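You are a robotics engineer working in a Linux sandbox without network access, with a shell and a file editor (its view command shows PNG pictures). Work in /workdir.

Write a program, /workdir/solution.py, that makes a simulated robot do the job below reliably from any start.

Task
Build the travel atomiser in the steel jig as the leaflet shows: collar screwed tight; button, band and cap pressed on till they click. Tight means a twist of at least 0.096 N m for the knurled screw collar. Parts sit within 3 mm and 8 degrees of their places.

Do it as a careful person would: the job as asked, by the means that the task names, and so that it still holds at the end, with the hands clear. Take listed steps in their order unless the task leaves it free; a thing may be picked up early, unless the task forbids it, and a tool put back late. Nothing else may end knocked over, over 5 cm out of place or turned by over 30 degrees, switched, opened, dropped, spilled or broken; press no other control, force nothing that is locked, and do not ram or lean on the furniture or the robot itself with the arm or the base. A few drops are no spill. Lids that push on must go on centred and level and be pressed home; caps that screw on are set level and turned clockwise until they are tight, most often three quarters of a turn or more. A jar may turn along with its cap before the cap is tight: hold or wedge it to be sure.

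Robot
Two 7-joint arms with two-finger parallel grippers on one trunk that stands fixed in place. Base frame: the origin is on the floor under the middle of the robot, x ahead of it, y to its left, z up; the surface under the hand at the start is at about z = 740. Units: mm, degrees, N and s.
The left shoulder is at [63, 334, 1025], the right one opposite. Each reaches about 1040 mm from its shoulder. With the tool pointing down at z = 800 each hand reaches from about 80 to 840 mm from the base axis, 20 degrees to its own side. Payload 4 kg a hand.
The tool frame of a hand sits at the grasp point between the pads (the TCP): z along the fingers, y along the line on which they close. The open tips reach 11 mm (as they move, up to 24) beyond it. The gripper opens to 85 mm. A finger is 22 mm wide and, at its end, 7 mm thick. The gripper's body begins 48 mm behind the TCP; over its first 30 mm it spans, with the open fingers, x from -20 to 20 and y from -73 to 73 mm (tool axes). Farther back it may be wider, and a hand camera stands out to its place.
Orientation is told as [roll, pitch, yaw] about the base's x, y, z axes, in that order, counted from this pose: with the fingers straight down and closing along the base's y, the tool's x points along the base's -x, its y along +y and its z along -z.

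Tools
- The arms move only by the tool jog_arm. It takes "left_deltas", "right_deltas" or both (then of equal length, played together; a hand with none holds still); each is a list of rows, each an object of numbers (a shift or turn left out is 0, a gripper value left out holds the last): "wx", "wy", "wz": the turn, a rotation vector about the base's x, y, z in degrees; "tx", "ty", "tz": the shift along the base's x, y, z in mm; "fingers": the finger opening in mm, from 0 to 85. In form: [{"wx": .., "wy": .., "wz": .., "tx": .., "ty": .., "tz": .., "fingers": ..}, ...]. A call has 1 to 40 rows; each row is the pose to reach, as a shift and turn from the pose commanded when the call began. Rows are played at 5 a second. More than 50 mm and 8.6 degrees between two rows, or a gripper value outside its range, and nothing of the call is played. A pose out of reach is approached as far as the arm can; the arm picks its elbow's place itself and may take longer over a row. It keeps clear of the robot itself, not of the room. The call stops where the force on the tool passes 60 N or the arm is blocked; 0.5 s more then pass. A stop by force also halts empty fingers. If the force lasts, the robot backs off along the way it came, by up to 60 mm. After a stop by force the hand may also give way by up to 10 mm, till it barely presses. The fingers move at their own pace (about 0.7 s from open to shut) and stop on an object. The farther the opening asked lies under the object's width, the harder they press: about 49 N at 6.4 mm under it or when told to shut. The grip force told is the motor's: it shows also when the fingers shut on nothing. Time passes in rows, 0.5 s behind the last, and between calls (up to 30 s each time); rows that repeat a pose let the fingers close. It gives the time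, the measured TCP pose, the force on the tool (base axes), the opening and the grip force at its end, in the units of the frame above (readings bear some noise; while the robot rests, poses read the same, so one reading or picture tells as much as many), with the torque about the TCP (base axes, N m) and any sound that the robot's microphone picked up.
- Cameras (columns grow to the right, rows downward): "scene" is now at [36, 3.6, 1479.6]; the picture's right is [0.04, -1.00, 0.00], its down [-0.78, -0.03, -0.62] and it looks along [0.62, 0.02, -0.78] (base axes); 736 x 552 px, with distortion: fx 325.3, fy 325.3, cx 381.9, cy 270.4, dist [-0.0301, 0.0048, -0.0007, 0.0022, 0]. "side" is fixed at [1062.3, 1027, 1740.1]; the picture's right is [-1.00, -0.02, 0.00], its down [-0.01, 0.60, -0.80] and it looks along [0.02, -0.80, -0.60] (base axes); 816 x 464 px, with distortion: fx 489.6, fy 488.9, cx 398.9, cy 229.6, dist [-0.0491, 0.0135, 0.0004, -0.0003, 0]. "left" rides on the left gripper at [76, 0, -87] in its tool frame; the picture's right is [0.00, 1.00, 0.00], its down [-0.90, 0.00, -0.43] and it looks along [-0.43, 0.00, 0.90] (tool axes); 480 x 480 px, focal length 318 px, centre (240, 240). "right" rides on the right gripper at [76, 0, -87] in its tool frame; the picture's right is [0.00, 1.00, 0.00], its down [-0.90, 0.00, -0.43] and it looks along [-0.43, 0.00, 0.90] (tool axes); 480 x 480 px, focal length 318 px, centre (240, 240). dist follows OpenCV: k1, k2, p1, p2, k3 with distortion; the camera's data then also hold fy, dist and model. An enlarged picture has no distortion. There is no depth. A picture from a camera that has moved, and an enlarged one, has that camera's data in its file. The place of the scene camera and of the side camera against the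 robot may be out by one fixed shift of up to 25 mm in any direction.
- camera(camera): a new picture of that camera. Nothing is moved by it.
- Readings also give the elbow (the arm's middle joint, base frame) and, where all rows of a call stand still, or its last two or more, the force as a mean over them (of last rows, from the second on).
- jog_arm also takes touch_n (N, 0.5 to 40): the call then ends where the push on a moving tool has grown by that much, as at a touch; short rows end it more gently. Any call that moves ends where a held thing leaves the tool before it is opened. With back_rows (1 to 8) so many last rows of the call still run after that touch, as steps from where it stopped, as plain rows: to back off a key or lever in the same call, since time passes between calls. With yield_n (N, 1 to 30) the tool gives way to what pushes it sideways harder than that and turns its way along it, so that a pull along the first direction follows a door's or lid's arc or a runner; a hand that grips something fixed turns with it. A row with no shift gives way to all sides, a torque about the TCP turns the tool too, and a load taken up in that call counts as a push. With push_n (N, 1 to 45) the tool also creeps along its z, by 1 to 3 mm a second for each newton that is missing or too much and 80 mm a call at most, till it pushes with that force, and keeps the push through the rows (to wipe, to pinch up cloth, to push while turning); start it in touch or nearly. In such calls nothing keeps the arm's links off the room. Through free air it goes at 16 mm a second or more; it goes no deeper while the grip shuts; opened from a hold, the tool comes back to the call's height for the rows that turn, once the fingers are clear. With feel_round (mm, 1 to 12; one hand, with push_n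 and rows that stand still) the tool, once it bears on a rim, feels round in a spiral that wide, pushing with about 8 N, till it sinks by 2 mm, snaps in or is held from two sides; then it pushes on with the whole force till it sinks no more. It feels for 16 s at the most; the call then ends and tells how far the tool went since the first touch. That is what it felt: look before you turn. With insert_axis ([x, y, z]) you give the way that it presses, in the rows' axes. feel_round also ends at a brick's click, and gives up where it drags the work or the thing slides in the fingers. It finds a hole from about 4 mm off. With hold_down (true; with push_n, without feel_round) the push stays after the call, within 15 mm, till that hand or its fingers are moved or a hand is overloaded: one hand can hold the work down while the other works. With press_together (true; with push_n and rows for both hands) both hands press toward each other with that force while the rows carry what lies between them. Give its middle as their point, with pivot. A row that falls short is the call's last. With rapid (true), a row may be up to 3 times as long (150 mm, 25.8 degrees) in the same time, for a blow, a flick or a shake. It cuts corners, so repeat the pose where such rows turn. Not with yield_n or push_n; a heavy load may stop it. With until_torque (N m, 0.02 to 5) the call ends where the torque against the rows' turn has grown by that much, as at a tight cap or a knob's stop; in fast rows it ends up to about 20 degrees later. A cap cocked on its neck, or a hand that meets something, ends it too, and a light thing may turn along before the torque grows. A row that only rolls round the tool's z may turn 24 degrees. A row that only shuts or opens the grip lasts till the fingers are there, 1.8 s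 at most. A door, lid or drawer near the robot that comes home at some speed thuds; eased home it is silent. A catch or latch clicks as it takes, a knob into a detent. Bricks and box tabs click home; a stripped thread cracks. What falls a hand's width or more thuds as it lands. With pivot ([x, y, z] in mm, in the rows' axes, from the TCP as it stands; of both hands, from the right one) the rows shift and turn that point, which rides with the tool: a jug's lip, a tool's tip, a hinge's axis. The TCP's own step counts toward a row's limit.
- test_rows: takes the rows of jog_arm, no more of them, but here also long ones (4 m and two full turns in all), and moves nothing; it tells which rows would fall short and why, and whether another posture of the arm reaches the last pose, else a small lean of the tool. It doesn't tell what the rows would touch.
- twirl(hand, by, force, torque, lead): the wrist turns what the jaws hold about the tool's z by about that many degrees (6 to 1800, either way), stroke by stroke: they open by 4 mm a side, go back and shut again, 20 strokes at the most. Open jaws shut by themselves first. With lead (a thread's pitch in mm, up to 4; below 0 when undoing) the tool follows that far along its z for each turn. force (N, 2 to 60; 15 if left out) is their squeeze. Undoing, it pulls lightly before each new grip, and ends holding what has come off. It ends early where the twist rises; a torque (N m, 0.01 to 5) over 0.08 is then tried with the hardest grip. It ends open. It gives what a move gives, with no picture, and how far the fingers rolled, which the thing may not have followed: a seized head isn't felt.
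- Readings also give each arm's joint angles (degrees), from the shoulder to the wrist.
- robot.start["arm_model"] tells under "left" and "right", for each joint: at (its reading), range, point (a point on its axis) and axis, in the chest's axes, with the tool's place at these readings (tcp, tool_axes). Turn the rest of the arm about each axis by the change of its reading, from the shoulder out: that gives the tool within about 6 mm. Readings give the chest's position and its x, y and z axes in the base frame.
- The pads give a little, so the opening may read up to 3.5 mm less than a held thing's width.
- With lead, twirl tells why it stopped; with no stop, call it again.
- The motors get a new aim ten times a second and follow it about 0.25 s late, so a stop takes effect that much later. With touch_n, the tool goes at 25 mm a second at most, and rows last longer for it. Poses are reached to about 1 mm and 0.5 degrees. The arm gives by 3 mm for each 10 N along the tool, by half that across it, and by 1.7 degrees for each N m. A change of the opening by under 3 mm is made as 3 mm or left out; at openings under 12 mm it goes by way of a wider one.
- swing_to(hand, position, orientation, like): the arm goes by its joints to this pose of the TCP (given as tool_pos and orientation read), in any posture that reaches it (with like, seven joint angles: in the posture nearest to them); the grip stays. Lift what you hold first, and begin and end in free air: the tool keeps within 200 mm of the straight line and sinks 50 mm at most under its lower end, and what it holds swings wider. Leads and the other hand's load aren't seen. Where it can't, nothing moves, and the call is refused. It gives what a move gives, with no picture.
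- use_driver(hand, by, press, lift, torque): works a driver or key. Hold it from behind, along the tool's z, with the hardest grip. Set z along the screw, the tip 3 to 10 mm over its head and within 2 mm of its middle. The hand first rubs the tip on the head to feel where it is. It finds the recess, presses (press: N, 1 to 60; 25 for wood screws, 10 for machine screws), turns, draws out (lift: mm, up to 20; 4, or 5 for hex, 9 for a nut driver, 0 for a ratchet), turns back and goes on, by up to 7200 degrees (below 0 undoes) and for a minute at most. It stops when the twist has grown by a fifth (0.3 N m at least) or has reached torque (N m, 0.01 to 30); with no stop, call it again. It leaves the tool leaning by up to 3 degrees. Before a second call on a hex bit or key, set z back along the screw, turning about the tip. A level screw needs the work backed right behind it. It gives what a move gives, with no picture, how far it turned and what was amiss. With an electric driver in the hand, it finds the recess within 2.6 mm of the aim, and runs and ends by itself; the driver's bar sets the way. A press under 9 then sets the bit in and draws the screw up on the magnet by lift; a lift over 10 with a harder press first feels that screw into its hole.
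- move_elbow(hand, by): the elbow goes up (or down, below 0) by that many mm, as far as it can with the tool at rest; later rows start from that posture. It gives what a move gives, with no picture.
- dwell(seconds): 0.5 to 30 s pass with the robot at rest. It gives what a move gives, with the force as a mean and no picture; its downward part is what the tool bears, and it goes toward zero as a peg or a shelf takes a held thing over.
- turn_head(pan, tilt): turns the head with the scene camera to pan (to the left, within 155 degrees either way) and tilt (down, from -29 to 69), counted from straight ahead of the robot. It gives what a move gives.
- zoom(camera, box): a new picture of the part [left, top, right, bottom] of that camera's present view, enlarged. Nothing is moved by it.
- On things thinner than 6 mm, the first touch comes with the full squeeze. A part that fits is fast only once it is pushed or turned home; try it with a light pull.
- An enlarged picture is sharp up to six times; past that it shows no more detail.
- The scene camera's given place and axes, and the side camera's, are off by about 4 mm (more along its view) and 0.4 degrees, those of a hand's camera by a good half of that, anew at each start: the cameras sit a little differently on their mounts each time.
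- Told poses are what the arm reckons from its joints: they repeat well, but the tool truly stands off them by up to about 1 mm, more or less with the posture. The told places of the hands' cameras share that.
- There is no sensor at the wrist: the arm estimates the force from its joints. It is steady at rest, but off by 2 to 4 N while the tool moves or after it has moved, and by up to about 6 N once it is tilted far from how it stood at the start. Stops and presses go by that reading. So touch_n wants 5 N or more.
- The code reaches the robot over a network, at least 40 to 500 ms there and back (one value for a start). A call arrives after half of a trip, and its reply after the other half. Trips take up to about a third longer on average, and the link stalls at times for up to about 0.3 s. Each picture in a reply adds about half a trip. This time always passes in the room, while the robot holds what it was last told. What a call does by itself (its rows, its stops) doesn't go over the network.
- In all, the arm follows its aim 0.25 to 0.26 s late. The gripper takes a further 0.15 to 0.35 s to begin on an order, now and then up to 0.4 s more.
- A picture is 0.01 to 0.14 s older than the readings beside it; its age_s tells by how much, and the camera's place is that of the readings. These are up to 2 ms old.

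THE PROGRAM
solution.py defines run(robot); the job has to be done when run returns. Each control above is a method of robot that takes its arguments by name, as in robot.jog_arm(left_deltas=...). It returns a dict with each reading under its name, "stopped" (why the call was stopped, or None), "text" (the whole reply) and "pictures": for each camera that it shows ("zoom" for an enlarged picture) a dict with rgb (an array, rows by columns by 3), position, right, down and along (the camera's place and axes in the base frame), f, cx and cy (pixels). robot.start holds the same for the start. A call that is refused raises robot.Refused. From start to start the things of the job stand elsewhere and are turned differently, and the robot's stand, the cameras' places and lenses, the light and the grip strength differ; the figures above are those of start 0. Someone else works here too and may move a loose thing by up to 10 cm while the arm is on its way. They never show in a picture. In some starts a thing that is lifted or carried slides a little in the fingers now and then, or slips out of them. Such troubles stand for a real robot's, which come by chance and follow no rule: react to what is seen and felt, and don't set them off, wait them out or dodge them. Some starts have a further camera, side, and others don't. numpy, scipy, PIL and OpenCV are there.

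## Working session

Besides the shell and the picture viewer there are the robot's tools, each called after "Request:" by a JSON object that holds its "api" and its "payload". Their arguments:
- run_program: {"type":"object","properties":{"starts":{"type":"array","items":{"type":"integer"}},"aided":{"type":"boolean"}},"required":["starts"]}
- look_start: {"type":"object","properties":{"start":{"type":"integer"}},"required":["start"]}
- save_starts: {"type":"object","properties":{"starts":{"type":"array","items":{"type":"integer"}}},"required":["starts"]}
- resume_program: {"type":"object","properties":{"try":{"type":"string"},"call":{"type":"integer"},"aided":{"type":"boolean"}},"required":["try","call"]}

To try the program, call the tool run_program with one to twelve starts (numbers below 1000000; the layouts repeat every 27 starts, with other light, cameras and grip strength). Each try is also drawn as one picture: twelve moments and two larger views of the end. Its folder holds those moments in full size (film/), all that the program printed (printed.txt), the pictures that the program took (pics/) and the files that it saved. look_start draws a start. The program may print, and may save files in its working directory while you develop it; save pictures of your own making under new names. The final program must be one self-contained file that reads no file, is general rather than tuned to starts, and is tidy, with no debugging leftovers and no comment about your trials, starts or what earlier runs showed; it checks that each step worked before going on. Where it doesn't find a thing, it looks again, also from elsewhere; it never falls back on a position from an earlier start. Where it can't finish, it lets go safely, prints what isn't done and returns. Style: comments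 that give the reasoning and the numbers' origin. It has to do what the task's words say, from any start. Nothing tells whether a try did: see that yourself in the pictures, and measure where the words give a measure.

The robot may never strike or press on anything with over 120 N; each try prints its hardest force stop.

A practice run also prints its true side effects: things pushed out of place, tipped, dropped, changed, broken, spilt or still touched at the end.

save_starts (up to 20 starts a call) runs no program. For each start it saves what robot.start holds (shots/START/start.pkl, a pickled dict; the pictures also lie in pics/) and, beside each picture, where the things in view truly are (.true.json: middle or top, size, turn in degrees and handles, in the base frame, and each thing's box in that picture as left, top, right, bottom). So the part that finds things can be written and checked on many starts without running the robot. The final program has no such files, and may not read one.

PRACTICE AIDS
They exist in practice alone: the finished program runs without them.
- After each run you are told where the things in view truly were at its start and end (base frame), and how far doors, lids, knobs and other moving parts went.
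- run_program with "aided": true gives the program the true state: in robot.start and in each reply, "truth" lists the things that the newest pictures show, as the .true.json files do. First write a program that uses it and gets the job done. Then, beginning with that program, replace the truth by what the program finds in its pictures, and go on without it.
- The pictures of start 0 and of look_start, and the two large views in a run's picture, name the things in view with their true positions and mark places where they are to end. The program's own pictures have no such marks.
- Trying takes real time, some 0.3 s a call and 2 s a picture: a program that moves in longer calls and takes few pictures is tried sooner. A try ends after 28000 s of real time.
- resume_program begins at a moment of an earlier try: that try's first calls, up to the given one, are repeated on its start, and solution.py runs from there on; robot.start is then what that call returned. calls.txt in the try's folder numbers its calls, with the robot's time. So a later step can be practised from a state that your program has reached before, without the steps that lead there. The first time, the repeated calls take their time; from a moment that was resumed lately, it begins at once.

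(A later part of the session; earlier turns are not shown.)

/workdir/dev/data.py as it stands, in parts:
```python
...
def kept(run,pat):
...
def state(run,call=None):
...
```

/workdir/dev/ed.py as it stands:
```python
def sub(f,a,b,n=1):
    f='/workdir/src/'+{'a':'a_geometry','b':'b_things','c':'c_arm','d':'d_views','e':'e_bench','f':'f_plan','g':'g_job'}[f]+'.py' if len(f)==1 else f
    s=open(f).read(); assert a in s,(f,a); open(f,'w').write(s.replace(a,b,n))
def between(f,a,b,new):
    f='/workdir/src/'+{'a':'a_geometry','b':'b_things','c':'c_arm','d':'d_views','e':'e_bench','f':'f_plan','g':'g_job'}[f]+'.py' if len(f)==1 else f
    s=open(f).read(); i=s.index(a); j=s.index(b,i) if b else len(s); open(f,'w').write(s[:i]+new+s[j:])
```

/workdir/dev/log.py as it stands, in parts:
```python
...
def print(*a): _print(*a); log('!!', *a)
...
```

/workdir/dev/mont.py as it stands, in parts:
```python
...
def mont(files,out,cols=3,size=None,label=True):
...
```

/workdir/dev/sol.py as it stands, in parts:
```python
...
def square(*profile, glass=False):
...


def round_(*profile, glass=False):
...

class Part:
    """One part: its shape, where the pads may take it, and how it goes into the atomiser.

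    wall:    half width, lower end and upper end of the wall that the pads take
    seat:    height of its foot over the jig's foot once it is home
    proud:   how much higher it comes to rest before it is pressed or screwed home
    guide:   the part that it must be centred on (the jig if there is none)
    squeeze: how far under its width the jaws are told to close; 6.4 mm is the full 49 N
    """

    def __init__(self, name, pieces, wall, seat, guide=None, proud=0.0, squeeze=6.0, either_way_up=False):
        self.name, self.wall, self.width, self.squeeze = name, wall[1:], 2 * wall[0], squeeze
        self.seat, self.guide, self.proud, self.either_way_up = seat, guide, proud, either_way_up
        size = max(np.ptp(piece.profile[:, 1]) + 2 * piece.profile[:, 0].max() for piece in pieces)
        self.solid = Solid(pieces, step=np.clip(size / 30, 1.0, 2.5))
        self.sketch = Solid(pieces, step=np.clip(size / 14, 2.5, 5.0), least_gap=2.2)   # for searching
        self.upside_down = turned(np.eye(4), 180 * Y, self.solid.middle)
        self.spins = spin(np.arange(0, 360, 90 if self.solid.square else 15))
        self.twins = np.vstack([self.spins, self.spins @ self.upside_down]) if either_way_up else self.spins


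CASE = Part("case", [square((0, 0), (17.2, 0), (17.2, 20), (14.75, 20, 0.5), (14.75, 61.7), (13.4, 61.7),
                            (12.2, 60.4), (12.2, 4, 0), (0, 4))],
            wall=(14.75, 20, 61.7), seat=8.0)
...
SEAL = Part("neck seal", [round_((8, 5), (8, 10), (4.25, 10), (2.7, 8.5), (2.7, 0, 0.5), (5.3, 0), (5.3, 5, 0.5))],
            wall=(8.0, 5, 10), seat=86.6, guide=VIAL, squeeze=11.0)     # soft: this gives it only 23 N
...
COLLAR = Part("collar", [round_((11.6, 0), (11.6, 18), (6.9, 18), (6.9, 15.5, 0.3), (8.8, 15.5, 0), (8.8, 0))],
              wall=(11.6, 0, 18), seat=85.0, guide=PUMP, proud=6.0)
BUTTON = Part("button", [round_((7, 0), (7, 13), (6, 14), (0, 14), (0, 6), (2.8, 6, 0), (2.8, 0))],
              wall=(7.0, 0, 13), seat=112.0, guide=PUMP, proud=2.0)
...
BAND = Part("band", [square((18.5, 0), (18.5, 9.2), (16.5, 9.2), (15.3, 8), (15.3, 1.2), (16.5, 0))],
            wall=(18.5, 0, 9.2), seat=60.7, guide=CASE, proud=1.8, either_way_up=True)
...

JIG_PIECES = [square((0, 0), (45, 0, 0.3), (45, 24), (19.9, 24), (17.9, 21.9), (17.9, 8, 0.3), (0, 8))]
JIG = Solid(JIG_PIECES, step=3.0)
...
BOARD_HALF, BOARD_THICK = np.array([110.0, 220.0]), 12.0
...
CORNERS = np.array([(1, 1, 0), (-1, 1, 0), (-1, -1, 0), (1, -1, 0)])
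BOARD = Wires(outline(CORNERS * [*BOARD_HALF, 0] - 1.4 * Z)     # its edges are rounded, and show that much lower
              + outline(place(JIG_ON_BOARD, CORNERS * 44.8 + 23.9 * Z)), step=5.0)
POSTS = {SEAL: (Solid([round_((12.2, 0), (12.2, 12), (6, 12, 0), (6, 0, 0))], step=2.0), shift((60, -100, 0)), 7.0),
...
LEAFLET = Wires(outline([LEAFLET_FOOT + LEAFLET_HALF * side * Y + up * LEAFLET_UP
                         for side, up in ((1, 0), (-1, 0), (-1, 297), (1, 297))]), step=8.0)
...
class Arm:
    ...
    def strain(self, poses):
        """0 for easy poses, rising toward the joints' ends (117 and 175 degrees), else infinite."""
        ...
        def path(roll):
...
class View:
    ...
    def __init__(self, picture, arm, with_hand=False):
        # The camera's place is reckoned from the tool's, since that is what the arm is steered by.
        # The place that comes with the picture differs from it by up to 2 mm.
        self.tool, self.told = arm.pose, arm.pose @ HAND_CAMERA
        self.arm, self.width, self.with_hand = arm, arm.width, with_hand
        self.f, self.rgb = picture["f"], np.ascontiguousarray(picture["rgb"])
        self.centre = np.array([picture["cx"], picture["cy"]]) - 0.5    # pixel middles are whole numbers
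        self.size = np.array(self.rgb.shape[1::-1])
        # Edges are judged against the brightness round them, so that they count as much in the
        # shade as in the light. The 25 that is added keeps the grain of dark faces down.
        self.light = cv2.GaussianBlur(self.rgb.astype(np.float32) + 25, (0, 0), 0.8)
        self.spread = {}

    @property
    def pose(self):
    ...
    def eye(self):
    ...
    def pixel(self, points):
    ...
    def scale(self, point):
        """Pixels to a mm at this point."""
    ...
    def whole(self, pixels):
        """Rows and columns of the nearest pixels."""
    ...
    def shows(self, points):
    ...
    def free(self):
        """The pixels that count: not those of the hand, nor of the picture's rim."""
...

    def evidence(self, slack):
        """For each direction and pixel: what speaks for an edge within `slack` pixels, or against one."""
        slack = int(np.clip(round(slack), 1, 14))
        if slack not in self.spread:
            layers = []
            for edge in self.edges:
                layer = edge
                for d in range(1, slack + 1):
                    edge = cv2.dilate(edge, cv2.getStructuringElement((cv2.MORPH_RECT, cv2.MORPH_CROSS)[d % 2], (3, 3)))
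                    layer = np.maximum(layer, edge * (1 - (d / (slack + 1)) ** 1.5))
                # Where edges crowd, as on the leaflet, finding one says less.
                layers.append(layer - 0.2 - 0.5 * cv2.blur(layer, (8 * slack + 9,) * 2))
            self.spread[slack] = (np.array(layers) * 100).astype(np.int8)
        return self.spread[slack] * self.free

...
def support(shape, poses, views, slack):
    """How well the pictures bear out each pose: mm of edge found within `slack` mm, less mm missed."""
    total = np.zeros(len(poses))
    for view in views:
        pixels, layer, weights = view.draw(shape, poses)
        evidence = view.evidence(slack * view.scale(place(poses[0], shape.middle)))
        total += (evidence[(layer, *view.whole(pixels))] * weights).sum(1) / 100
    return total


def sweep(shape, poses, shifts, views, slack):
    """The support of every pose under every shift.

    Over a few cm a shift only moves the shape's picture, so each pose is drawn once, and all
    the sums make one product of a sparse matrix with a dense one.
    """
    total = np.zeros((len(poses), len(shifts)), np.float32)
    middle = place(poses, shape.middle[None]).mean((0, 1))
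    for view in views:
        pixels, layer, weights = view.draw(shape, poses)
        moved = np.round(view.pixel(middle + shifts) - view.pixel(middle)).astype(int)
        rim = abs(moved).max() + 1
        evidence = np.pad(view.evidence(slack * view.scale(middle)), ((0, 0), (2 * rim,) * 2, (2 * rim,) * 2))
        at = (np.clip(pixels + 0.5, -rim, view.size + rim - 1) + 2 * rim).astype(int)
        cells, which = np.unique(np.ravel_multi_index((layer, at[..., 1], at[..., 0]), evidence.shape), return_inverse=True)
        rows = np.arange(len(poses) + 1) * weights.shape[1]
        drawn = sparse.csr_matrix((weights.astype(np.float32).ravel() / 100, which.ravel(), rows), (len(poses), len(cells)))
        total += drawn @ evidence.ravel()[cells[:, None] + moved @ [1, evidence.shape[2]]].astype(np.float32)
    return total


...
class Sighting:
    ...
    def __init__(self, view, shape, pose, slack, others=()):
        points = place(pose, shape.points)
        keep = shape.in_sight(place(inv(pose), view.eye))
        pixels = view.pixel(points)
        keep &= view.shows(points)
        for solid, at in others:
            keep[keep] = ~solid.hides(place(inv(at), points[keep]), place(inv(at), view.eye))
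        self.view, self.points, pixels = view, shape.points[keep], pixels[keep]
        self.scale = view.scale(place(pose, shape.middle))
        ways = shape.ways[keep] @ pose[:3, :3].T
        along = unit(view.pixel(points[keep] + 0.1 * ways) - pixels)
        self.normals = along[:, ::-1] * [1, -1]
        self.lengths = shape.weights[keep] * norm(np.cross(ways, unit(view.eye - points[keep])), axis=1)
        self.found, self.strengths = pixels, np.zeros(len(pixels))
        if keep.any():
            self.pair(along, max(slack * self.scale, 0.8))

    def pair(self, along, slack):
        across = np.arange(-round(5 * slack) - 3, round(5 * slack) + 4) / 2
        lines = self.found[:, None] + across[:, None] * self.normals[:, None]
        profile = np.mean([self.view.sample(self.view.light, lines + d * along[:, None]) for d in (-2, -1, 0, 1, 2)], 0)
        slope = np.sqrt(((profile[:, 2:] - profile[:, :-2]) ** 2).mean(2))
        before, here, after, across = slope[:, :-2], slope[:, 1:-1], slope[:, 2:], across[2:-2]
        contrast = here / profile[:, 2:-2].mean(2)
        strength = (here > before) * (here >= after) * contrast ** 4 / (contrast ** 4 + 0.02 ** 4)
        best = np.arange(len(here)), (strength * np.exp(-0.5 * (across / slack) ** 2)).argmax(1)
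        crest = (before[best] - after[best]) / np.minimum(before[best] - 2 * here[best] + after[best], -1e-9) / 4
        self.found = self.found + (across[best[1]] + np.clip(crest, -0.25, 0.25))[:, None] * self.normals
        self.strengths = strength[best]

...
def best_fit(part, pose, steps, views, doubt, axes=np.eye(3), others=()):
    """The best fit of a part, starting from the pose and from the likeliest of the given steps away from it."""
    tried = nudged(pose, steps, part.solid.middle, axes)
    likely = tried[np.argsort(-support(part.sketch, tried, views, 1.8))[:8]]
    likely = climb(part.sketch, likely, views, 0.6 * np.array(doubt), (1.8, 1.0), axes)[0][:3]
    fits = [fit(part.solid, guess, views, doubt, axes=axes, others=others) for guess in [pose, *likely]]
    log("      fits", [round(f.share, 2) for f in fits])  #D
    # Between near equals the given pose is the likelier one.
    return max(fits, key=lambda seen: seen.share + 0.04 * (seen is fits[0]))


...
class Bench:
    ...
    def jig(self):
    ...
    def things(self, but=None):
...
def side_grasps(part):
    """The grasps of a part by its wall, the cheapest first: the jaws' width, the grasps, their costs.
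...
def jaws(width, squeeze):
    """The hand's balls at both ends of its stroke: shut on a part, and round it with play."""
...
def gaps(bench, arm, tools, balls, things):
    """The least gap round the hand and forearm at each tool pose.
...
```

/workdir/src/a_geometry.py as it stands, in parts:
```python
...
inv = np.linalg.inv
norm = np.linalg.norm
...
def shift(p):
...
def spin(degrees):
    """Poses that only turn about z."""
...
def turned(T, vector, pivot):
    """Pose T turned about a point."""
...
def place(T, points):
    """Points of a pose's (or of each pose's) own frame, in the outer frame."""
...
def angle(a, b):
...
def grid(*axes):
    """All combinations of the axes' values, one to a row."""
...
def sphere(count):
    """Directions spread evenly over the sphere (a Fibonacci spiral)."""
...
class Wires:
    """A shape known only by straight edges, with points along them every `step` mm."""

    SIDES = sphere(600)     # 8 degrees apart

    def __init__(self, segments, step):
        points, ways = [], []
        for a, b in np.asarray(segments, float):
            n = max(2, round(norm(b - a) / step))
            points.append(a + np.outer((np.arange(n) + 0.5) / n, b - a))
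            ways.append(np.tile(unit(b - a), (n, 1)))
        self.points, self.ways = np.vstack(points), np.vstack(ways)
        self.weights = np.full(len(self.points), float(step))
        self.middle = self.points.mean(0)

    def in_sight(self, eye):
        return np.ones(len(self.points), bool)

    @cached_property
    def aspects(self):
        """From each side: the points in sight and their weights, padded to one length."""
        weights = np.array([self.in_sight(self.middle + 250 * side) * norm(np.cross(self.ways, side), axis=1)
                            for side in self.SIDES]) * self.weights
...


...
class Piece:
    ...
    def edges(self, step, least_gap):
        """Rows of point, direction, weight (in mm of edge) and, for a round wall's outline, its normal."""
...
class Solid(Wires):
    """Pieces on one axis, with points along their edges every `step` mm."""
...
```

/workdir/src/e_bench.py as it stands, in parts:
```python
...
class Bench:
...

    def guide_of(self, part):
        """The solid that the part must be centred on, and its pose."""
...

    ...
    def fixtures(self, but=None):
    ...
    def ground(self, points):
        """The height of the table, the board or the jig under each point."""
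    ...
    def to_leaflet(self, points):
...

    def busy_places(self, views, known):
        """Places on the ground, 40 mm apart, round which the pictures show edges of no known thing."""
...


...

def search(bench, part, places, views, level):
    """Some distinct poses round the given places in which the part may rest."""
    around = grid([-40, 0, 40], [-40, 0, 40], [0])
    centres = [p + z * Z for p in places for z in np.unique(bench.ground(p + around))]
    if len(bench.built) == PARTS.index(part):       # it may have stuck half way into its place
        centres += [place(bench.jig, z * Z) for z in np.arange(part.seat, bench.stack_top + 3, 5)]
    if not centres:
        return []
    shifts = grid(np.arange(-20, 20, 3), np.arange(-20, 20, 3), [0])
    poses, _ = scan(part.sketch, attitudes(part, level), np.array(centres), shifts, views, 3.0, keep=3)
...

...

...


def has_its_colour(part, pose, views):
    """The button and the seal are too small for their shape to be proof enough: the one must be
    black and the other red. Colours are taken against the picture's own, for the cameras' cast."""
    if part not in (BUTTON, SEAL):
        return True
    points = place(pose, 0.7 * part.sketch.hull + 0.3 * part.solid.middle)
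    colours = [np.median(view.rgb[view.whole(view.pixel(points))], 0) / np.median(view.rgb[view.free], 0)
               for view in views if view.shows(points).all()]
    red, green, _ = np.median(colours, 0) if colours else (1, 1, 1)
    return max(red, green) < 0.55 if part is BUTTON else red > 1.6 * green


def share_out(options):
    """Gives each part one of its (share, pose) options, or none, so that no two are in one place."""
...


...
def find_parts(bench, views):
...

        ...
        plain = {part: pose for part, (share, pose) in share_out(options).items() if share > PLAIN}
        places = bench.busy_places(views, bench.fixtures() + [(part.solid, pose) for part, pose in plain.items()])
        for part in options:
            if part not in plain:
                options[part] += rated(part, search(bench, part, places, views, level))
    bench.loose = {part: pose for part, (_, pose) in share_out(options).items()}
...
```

```bash
cd /workdir; export OMP_NUM_THREADS=1 OPENBLAS_NUM_THREADS=1; cat > tmp/c1.py <<'E'
import sys; sys.path.insert(0,"/workdir/dev")
from data import *
ims=[]
for run in ['025_start1','025_start2','025_start7','025_start11','025_start12','025_start18','024_start3']:
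    b,arms=state(run,60)
    vs=kept(run,'survey')[:8]
    o=run+' '
    for part in (SEAL,BUTTON,BAND,CASE):
        if part not in b.loose: continue
        pts=place(b.loose[part],0.85*part.sketch.hull+0.15*part.solid.middle)
        c=np.array([np.r_[np.median(v.rgb[v.whole(v.pixel(pts))],0),np.median(v.rgb[v.free],0)] for v in vs if v.shows(pts).all()])
        o+=' %s R/G %.1f-%.1f rel %.2f-%.2f |'%(part.name[-6:],(c[:,0]/c[:,1]).min(),(c[:,0]/c[:,1]).max(),(c[:,:3].max(1)/c[:,3:].max(1)).min(),(c[:,:3].max(1)/c[:,3:].max(1)).max())
    print(o)
for v in kept('025_start12','k04[89]|k035|k031')+kept('025_start7','check_neck')[:2]+kept('024_start3','examine_button')[:2]:
    im=v.rgb[:,:,::-1].copy(); L=v.light-25
    red=(L[...,0]>2*L[...,1]+5)&(L[...,0]>2*L[...,2]); dark=L.max(2)<0.4*np.median(L.max(2)[v.free])
    im[dark&v.free]=(255,0,0); im[red&v.free]=(0,255,0); f='tmp/c_%s.jpg'%v.tag; cv2.imwrite(f,im); ims.append(f)
import os; os.system('python dev/mont.py tmp/m.jpg 4 330 '+' '.join(ims))
E
python tmp/c1.py
```

```text
025_start1  k seal R/G 2.7-3.0 rel 0.96-1.21 | button R/G 1.0-1.2 rel 0.08-0.40 | band R/G 1.3-1.6 rel 0.67-0.75 | case R/G 1.4-1.5 rel 0.54-0.72 |
025_start2  k seal R/G 2.8-3.3 rel 0.99-1.22 | button R/G 0.9-1.0 rel 0.08-0.15 | band R/G 1.3-1.6 rel 0.53-0.65 | case R/G 1.5-1.6 rel 0.49-0.75 |
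025_start7  k seal R/G 2.3-2.9 rel 0.97-1.15 | button R/G 1.1-1.5 rel 0.14-0.45 | band R/G 1.3-1.6 rel 0.52-0.70 | case R/G 1.0-1.4 rel 0.54-1.26 |
025_start11  k seal R/G 2.7-3.1 rel 0.88-1.18 | button R/G 0.9-1.0 rel 0.15-0.20 | band R/G 1.3-1.7 rel 0.51-0.66 | case R/G 1.4-1.5 rel 0.56-0.75 |
025_start12  k seal R/G 2.4-3.1 rel 0.93-1.19 | button R/G 1.0-1.1 rel 0.12-0.33 | band R/G 1.3-1.6 rel 0.58-0.65 | case R/G 1.5-1.7 rel 0.49-0.72 |
025_start18  k seal R/G 2.6-3.0 rel 0.96-1.21 | button R/G 1.0-1.3 rel 0.19-0.96 | band R/G 1.2-1.8 rel 0.59-0.89 | case R/G 1.4-1.6 rel 0.68-0.77 |Traceback (most recent call last):
  File "/workdir/tmp/c1.py", line 5, in <module>
    b,arms=state(run,60)
           ~~~~~^^^^^^^^
  File "/workdir/dev/data.py", line 20, in state
    st=pickle.load(open([f for f in fs if call is None or int(f.split('_')[-1][:-4])<=call][-1],'rb')); N={p.name:p for p in PARTS}
                        ~~~~~~~~~~~~~~~~~~~~~~~~~~~~~~~~~~~~~~~~~~~~~~~~~~~~~~~~~~~~~~~~~~~^^^^
IndexError: list index out of range
```

View /workdir/tmp/m.jpg

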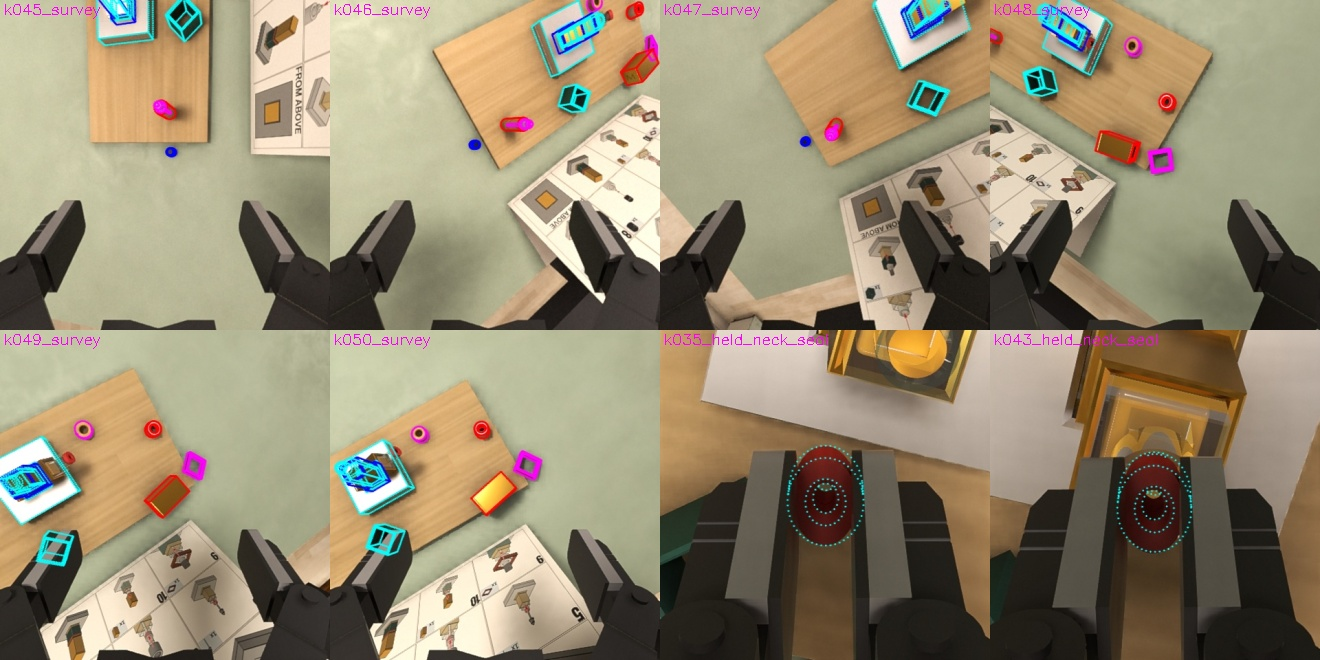

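```bash
cd /workdir; export OMP_NUM_THREADS=1 OPENBLAS_NUM_THREADS=1; sed -i "s/,'024_start3'\]/]/; s/+kept('024_start3','examine_button')\[:2\]/+kept('025_start18','survey')[2:4]/; s/^for run in .*/for run in []:/" tmp/c1.py; python tmp/c1.py
```

```text
(no output)
```

View /workdir/tmp/m.jpg

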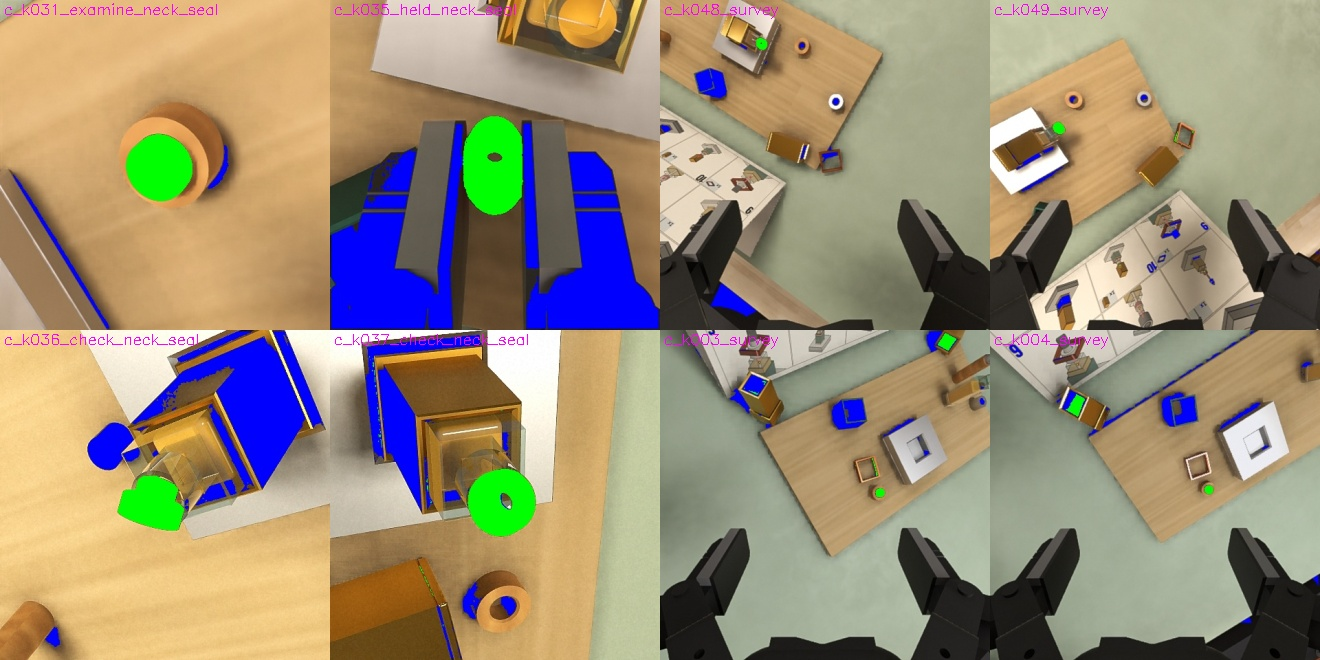

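```bash
cd /workdir; export OMP_NUM_THREADS=1 OPENBLAS_NUM_THREADS=1; cat > tmp/p2.py <<'E'
import sys; sys.path.insert(0,"/workdir/dev")
from data import *
b,arms=state('025_start2',392)
print({p.name:T[:3,3] for p,T in b.built.items()}, {p.name:T[:3,3] for p,T in b.loose.items()})
width,grasps,costs=side_grasps(COLLAR); grasps=grasps[:200]
pit=np.round(angle(grasps[:,:3,2],-Z)); print(np.unique(pit,return_counts=True))
at=b.jig@shift([*b.built[COLLAR][:2,3],COLLAR.seat])
for arm in arms:
  for i in (0,5,40,120):
    T=at@COLLAR.spins@grasps[i]
    print(arm.side,i,pit[i],grasps[i][:3,3],'strain',arm.strain(shift(44*Z)@T).round(0)[::2],'gap',gaps(b,arm,T,jaws(width,6),b.things(but=COLLAR)).round(1)[::2])
E
python tmp/p2.py
```

```text
{'case': array([ 0.79, -0.49,  8.  ]), 'vial': array([ 1.08, -1.04, 12.  ]), 'neck seal': array([ 1.25, -1.44, 86.6 ]), 'pump': array([ 0.62, -3.28, 38.6 ]), 'collar': array([ 0.62, -3.27, 91.  ])} {'button': array([571.92, 224.75, 739.74]), 'sleeve': array([ 526.26, -100.81,  745.46]), 'band': array([ 634.74, -272.88,  737.66]), 'cap': array([596.91,  84.44, 768.26])}
(array([ 0.,  4.,  8., 12., 16.]), array([16, 40, 56, 64, 24]))
left 0 0.0 [ 0.    0.   17.18] strain [inf inf inf inf inf inf inf inf inf inf inf inf] gap [-3.7 -3.7 -3.7 -2.1 -3.7 -3.7 -3.7 -3.7 -3.7 -2.1 -3.7 -3.7]
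left 5 0.0 [0.   0.   8.18] strain [inf inf inf inf inf inf inf inf inf inf inf inf] gap [-3.8 -5.5 -3.9 -2.1 -4.1 -5.6 -3.8 -5.5 -3.9 -2.1 -4.1 -5.6]
left 40 4.0 [-1.63  0.   24.32] strain [ 1.  1. inf inf inf inf inf inf inf  2.  2. inf] gap [-0.1  0.5  1.6  1.7  0.7  0.  -0.1  0.5  1.5  1.5  0.7 -0.1]
left 120 12.0 [-0.66  0.   20.11] strain [ 0.  0. inf inf inf inf inf inf inf  0.  1. inf] gap [-2.6 -1.9 -1.8 -2.1 -1.8 -1.9 -2.6 -1.9 -2.6 -1.9 -2.6 -1.9]
right 0 0.0 [ 0.    0.   17.18] strain [ 2. inf  2.  1.  1.  1.  1.  1.  1.  1.  1.  1.] gap [-3.7 -3.7 -3.7 -2.1 -3.7 -3.7 -3.7 -3.7 -3.7 -2.1 -3.7 -3.7]
right 5 0.0 [0.   0.   8.18] strain [ 2. inf  2.  1.  1.  1.  1.  1.  1.  1.  1.  1.] gap [-3.8 -5.5 -3.9 -2.1 -4.1 -5.6 -3.8 -5.5 -3.9 -2.1 -4.1 -5.6]
right 40 4.0 [-1.63  0.   24.32] strain [ 1. inf  1.  1.  2. inf inf inf inf inf  1.  1.] gap [-0.1  0.5  1.6  1.7  0.7  0.  -0.1  0.5  1.5  1.5  0.7 -0.1]
right 120 12.0 [-0.66  0.   20.11] strain [ 0. inf  1.  0. inf inf inf inf inf inf  1.  0.] gap [-2.6 -1.9 -1.8 -2.1 -1.8 -1.9 -2.6 -1.9 -2.6 -1.9 -2.6 -1.9]
```

```bash
cd /workdir; cp -r src src_ctx4; cat > tmp/e1.py <<'E'
import sys; sys.path.insert(0,'/workdir/dev')
from ed import *
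# ---- geometry / things
sub('a','''    SIDES = sphere(600)     # 8 degrees apart
''','''    SIDES = sphere(600)     # 8 degrees apart
    colour = None           # if given, a test for the pixels that its edges must border on
''')
between('b','class Part:','JIG_PIECES','''def is_red(rgb):
    """The seal has about three times as much red as green; wood, brass and copper have 1.8 at most."""
    return rgb[..., 0] > 2 * rgb[..., 1:].max(-1) + 5


def is_black(rgb):
    """The button has 0.1 to 0.35 of the brightness of a picture's light things."""
    return rgb.max(-1) < 0.4 * np.percentile(rgb.max(-1), 90)


class Part:
    """One part: its shape, where the pads may take it, and how it goes into the atomiser.

    wall:    half width, lower end and upper end of the wall that the pads take
    seat:    height of its foot over the jig's foot once it is home
    proud:   how much higher it comes to rest before it is pressed or screwed home
    slide:   how far it slides down to that rest, from the last rim on which it can catch
    guide:   the part that it must be centred on (the jig if there is none)
    squeeze: how far under its width the jaws are told to close; 6.4 mm is the full 49 N
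    colour:  for a part that is too small for its shape to be proof enough
    """

    def __init__(self, name, pieces, wall, seat, slide, guide=None, proud=0.0, squeeze=6.0, colour=None,
                 either_way_up=False):
        self.name, self.wall, self.width, self.squeeze = name, wall[1:], 2 * wall[0], squeeze
        self.seat, self.slide, self.guide, self.proud, self.either_way_up = seat, slide, guide, proud, either_way_up
        size = max(np.ptp(piece.profile[:, 1]) + 2 * piece.profile[:, 0].max() for piece in pieces)
        self.solid = Solid(pieces, step=np.clip(size / 30, 1.0, 2.5))
        self.sketch = Solid(pieces, step=np.clip(size / 14, 2.5, 5.0), least_gap=2.2)   # for searching
        self.solid.colour = self.sketch.colour = colour
        self.upside_down = turned(np.eye(4), 180 * Y, self.solid.middle)
        self.spins = spin(np.arange(0, 360, 90 if self.solid.square else 15))
        self.twins = np.vstack([self.spins, self.spins @ self.upside_down]) if either_way_up else self.spins


CASE = Part("case", [square((0, 0), (17.2, 0), (17.2, 20), (14.75, 20, 0.5), (14.75, 61.7), (13.4, 61.7),
                            (12.2, 60.4), (12.2, 4, 0), (0, 4))],
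            wall=(14.75, 20, 61.7), seat=8.0, slide=15.0)
VIAL = Part("vial", [square((0, 0), (11.6, 0), (11.6, 69.6), (0, 69.6), glass=True),
                     round_((8, 69.6, 0.5), (8, 79.6), (5.8, 79.6, 0.5), (5.8, 69.6, 0), glass=True),
                     square((0, 4), (9, 4), (9, 58), (0, 58))],     # the scent in it
            wall=(11.6, 0, 69.6), seat=12.0, slide=57.0, guide=CASE, squeeze=4.0)
SEAL = Part("neck seal", [round_((8, 5), (8, 10), (4.25, 10), (2.7, 8.5), (2.7, 0, 0.5), (5.3, 0), (5.3, 5, 0.5))],
            wall=(8.0, 5, 10), seat=87.0, slide=5.0, guide=VIAL, colour=is_red,
            squeeze=11.0)       # it is soft, and this gives it only 23 N
PUMP = Part("pump", [round_((0, 0), (2, 0), (2, 58, 0.5), (8, 58), (8, 61), (6, 61, 0.5), (6, 72), (5, 73),
                            (2.25, 73, 0.5), (2.25, 78.6), (0, 78.6))],
            wall=(6.0, 61, 72), seat=39.0, slide=48.0, guide=SEAL)
COLLAR = Part("collar", [round_((11.6, 0), (11.6, 18), (6.9, 18), (6.9, 15.5, 0.3), (8.8, 15.5, 0), (8.8, 0))],
              wall=(11.6, 0, 18), seat=85.2, proud=6.0, slide=5.0, guide=PUMP)
BUTTON = Part("button", [round_((7, 0), (7, 13), (6, 14), (0, 14), (0, 6), (2.8, 6, 0), (2.8, 0))],
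              wall=(7.0, 0, 13), seat=112.2, proud=2.0, slide=3.5, guide=PUMP, colour=is_black)
SLEEVE = Part("sleeve", [square((18.15, 0), (18.15, 32.5), (16.5, 32.5), (15.3, 31.3), (15.3, 1.2), (16.5, 0))],
              wall=(18.15, 0, 32.5), seat=28.0, slide=41.0, guide=CASE, squeeze=4.0, either_way_up=True)
BAND = Part("band", [square((18.5, 0), (18.5, 9.2), (16.5, 9.2), (15.3, 8), (15.3, 1.2), (16.5, 0))],
            wall=(18.5, 0, 9.2), seat=60.7, proud=1.8, slide=7.0, guide=CASE, either_way_up=True)
CAP = Part("cap", [square((17.2, 0), (17.2, 62.6), (0, 62.6), (0, 59.6), (12.4, 59.6, 0), (12.4, 1.6), (14, 0))],
           wall=(17.2, 0, 62.6), seat=70.3, proud=1.7, slide=9.5, guide=VIAL)
PARTS = [CASE, VIAL, SEAL, PUMP, COLLAR, BUTTON, SLEEVE, BAND, CAP]     # in the leaflet's order

''')
sub('b','(45, 24), (19.9, 24), (17.9, 21.9)','(45, 23.2), (19.9, 23.2), (17.9, 21.1)')
sub('b','- 1.4 * Z)','- 2.2 * Z)'); sub('b','44.8 + 23.9 * Z','44.8 + 23.1 * Z')
# ---- views
sub('d','''        self.spread = {}
''','''        self.painted, self.spread = {}, {}
''')
sub('d','''    def evidence(self, slack):
''','''    def near(self, colour, pixels=2):
        """The pixels that close to one of this colour; with no colour, all."""
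        if colour not in self.painted:
            self.painted[colour] = (colour(self.light - 25) if colour else np.ones(self.size[::-1])).astype(np.uint8)
        return cv2.dilate(self.painted[colour], np.ones((2 * pixels + 1,) * 2, np.uint8))

    def evidence(self, slack, colour):
''')
sub('d','''        if slack not in self.spread:
            layers = []
            for edge in self.edges:''','''        if (slack, colour) not in self.spread:
            layers = []
            for edge in self.edges * self.near(colour):''')
sub('d','''            self.spread[slack] = (np.array(layers) * 100).astype(np.int8)
        return self.spread[slack] * self.free''','''            self.spread[slack, colour] = (np.array(layers) * 100).astype(np.int8)
        return self.spread[slack, colour] * self.free''')
sub('d','view.evidence(slack * view.scale(place(poses[0], shape.middle)))','view.evidence(slack * view.scale(place(poses[0], shape.middle)), shape.colour)')
sub('d','''        evidence = np.pad(view.evidence(slack * view.scale(middle)), ((0, 0), (2 * rim,) * 2, (2 * rim,) * 2))''','''        evidence = view.evidence(slack * view.scale(middle), shape.colour)
        evidence = np.pad(evidence, ((0, 0), (2 * rim,) * 2, (2 * rim,) * 2))''')
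sub('d','self.pair(along, max(slack * self.scale, 0.8))','self.pair(along, max(slack * self.scale, 0.8), view.near(shape.colour))')
sub('d','def pair(self, along, slack):','def pair(self, along, slack, allowed):')
sub('d','''        best = np.arange(len(here))''','''        strength *= allowed[self.view.whole(lines[:, 2:-2])]
        best = np.arange(len(here))''')
between('d','    # Between near equals',None,'''    ends = np.outer([part.solid.foot, part.solid.top], Z)
    # Between near equals the one nearer to the given pose is the likelier.
    return max(fits, key=lambda seen: seen.share + 0.1 / (1 + ((place(seen.pose, ends) - place(pose, ends)) ** 2).sum() / 18))
''')
# ---- bench
sub('e','''    def guide_of(self, part):''','''    def pose_of(self, part):
        return self.jig @ self.built[part] if part in self.built else self.loose.get(part)

    def forget(self, part):
        self.loose.pop(part, None)
        self.built.pop(part, None)

    def note(self, part, pose):
        """Records where a part is. It counts as in the jig if it sits upright on its guide,
        whether it is home there or not."""
        self.forget(part)
        if len(self.built) == PARTS.index(part):
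            at = inv(self.jig) @ (pose @ part.upside_down if part.either_way_up and pose[2, 2] < 0 else pose)
            guide, guide_pose = self.guide_of(part)
            engaged = place(inv(self.jig) @ guide_pose, guide.top * Z)[2] - at[2, 3]
            if angle(at[:3, 2], Z) < 8 and norm(place(at, part.solid.middle)[:2]) < 5 and engaged > 1.2:
                self.built[part] = at
                return
        self.loose[part] = pose

    def guide_of(self, part):''')
between('e','    def busy_places','@cache','''    def busy_places(self, views, known, colour):
        """Places on the ground, 40 mm apart, round which the pictures show edges of no known thing."""
        points = place(self.board, grid(np.arange(-315, 320, 10), np.arange(-475, 480, 10), [0]))
        points[:, 2] = self.ground(points) + 12
        bodies = [place(at, solid.hull) for solid, at in known]
        bodies.append(place(self.leaflet, np.vstack([LEAFLET.points, LEAFLET.points * [1, 1, 0]])))
        rims = [place(self.board, CORNERS * [*BOARD_HALF, 0] - down * Z) for down in (0, BOARD_THICK)]
        busy, seen = np.zeros((2, len(points)))
        for view in views:
            unknown = view.free.astype(np.uint8)
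            covers = [cv2.convexHull(view.pixel(body).astype(np.int32)) for body in bodies]
            for cover in covers:
                cv2.fillConvexPoly(unknown, cover, 0)
            shown = unknown[view.whole(view.pixel(points))]
            cv2.polylines(unknown, covers + [view.pixel(rim).astype(np.int32) for rim in rims], True, 0, 6)
            # The length of edge in a window of 36 mm, in window widths: even the button gives more than 1.
            window = int(36 * view.scale(self.board[:3, 3])) | 1
            edge = cv2.blur(view.edges.max(0) ** 2 * unknown * view.near(colour), (window, window)) * window
            busy += shown * np.minimum(edge[view.whole(view.pixel(points))], 0.6)
            seen += shown
        busy = (busy / np.maximum(seen, 2) > 0.4) & (self.to_leaflet(points) > 3)
        cells = np.unique(np.floor(points[busy, :2] / 40), axis=0)
        return np.c_[(cells + 0.5) * 40, np.zeros(len(cells))]


''')
between('e','def search(','    shifts = grid(np.arange(-20, 20, 3)','''def search(bench, part, places, views, level):
    """Some distinct poses round the given places in which the part may rest."""
    around = grid([-40, 0, 40], [-40, 0, 40], [0])
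    centres = [p * [1, 1, 0] + z * Z for p in places for z in np.unique(bench.ground(p + around))]
    if len(bench.built) >= PARTS.index(part) and any(norm((p - bench.jig[:3, 3])[:2]) < 30 for p in places):
        centres += [place(bench.jig, z * Z) for z in np.arange(part.seat, bench.stack_top + 3, 5)]   # stuck half way
    if not centres:
        return []
''')
between('e','def has_its_colour','def share_out','''def has_its_colour(part, pose, views):
    """Whether the part's colour fills its outline, in a third of the pictures at least."""
    points = place(pose, 0.7 * part.sketch.hull + 0.3 * part.solid.middle)
    filled = [view.near(part.solid.colour, 0)[view.whole(view.pixel(points))].mean()
              for view in views if view.shows(points).any()]
    return bool(filled) and np.percentile(filled, 67) > 0.6


''')
sub('e','''        places = bench.busy_places(views, bench.fixtures() + [(part.solid, pose) for part, pose in plain.items()])
        for part in options:
            if part not in plain:
''','''        known = bench.fixtures() + [(part.solid, pose) for part, pose in plain.items()]
        busy = cache(partial(bench.busy_places, views, known))
        for part in options:
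            if part not in plain:
                places = [*busy(part.solid.colour), *place(bench.jig, grid([-40, 0, 40], [-40, 0, 40], [0]))]
''')
E
python tmp/e1.py; grep -n "bench.fixtures()\|self.fixtures()" src/e_bench.py
```

```text
166:        return abs(self.clearance(place(poses, part.sketch.hull), self.fixtures()).min(-1))
268:        fits = [fit(part.solid, pose, views, [3, 3, 3, 6, 6, 6], others=bench.fixtures()) for pose in poses]
281:        known = bench.fixtures() + [(part.solid, pose) for part, pose in plain.items()]
```

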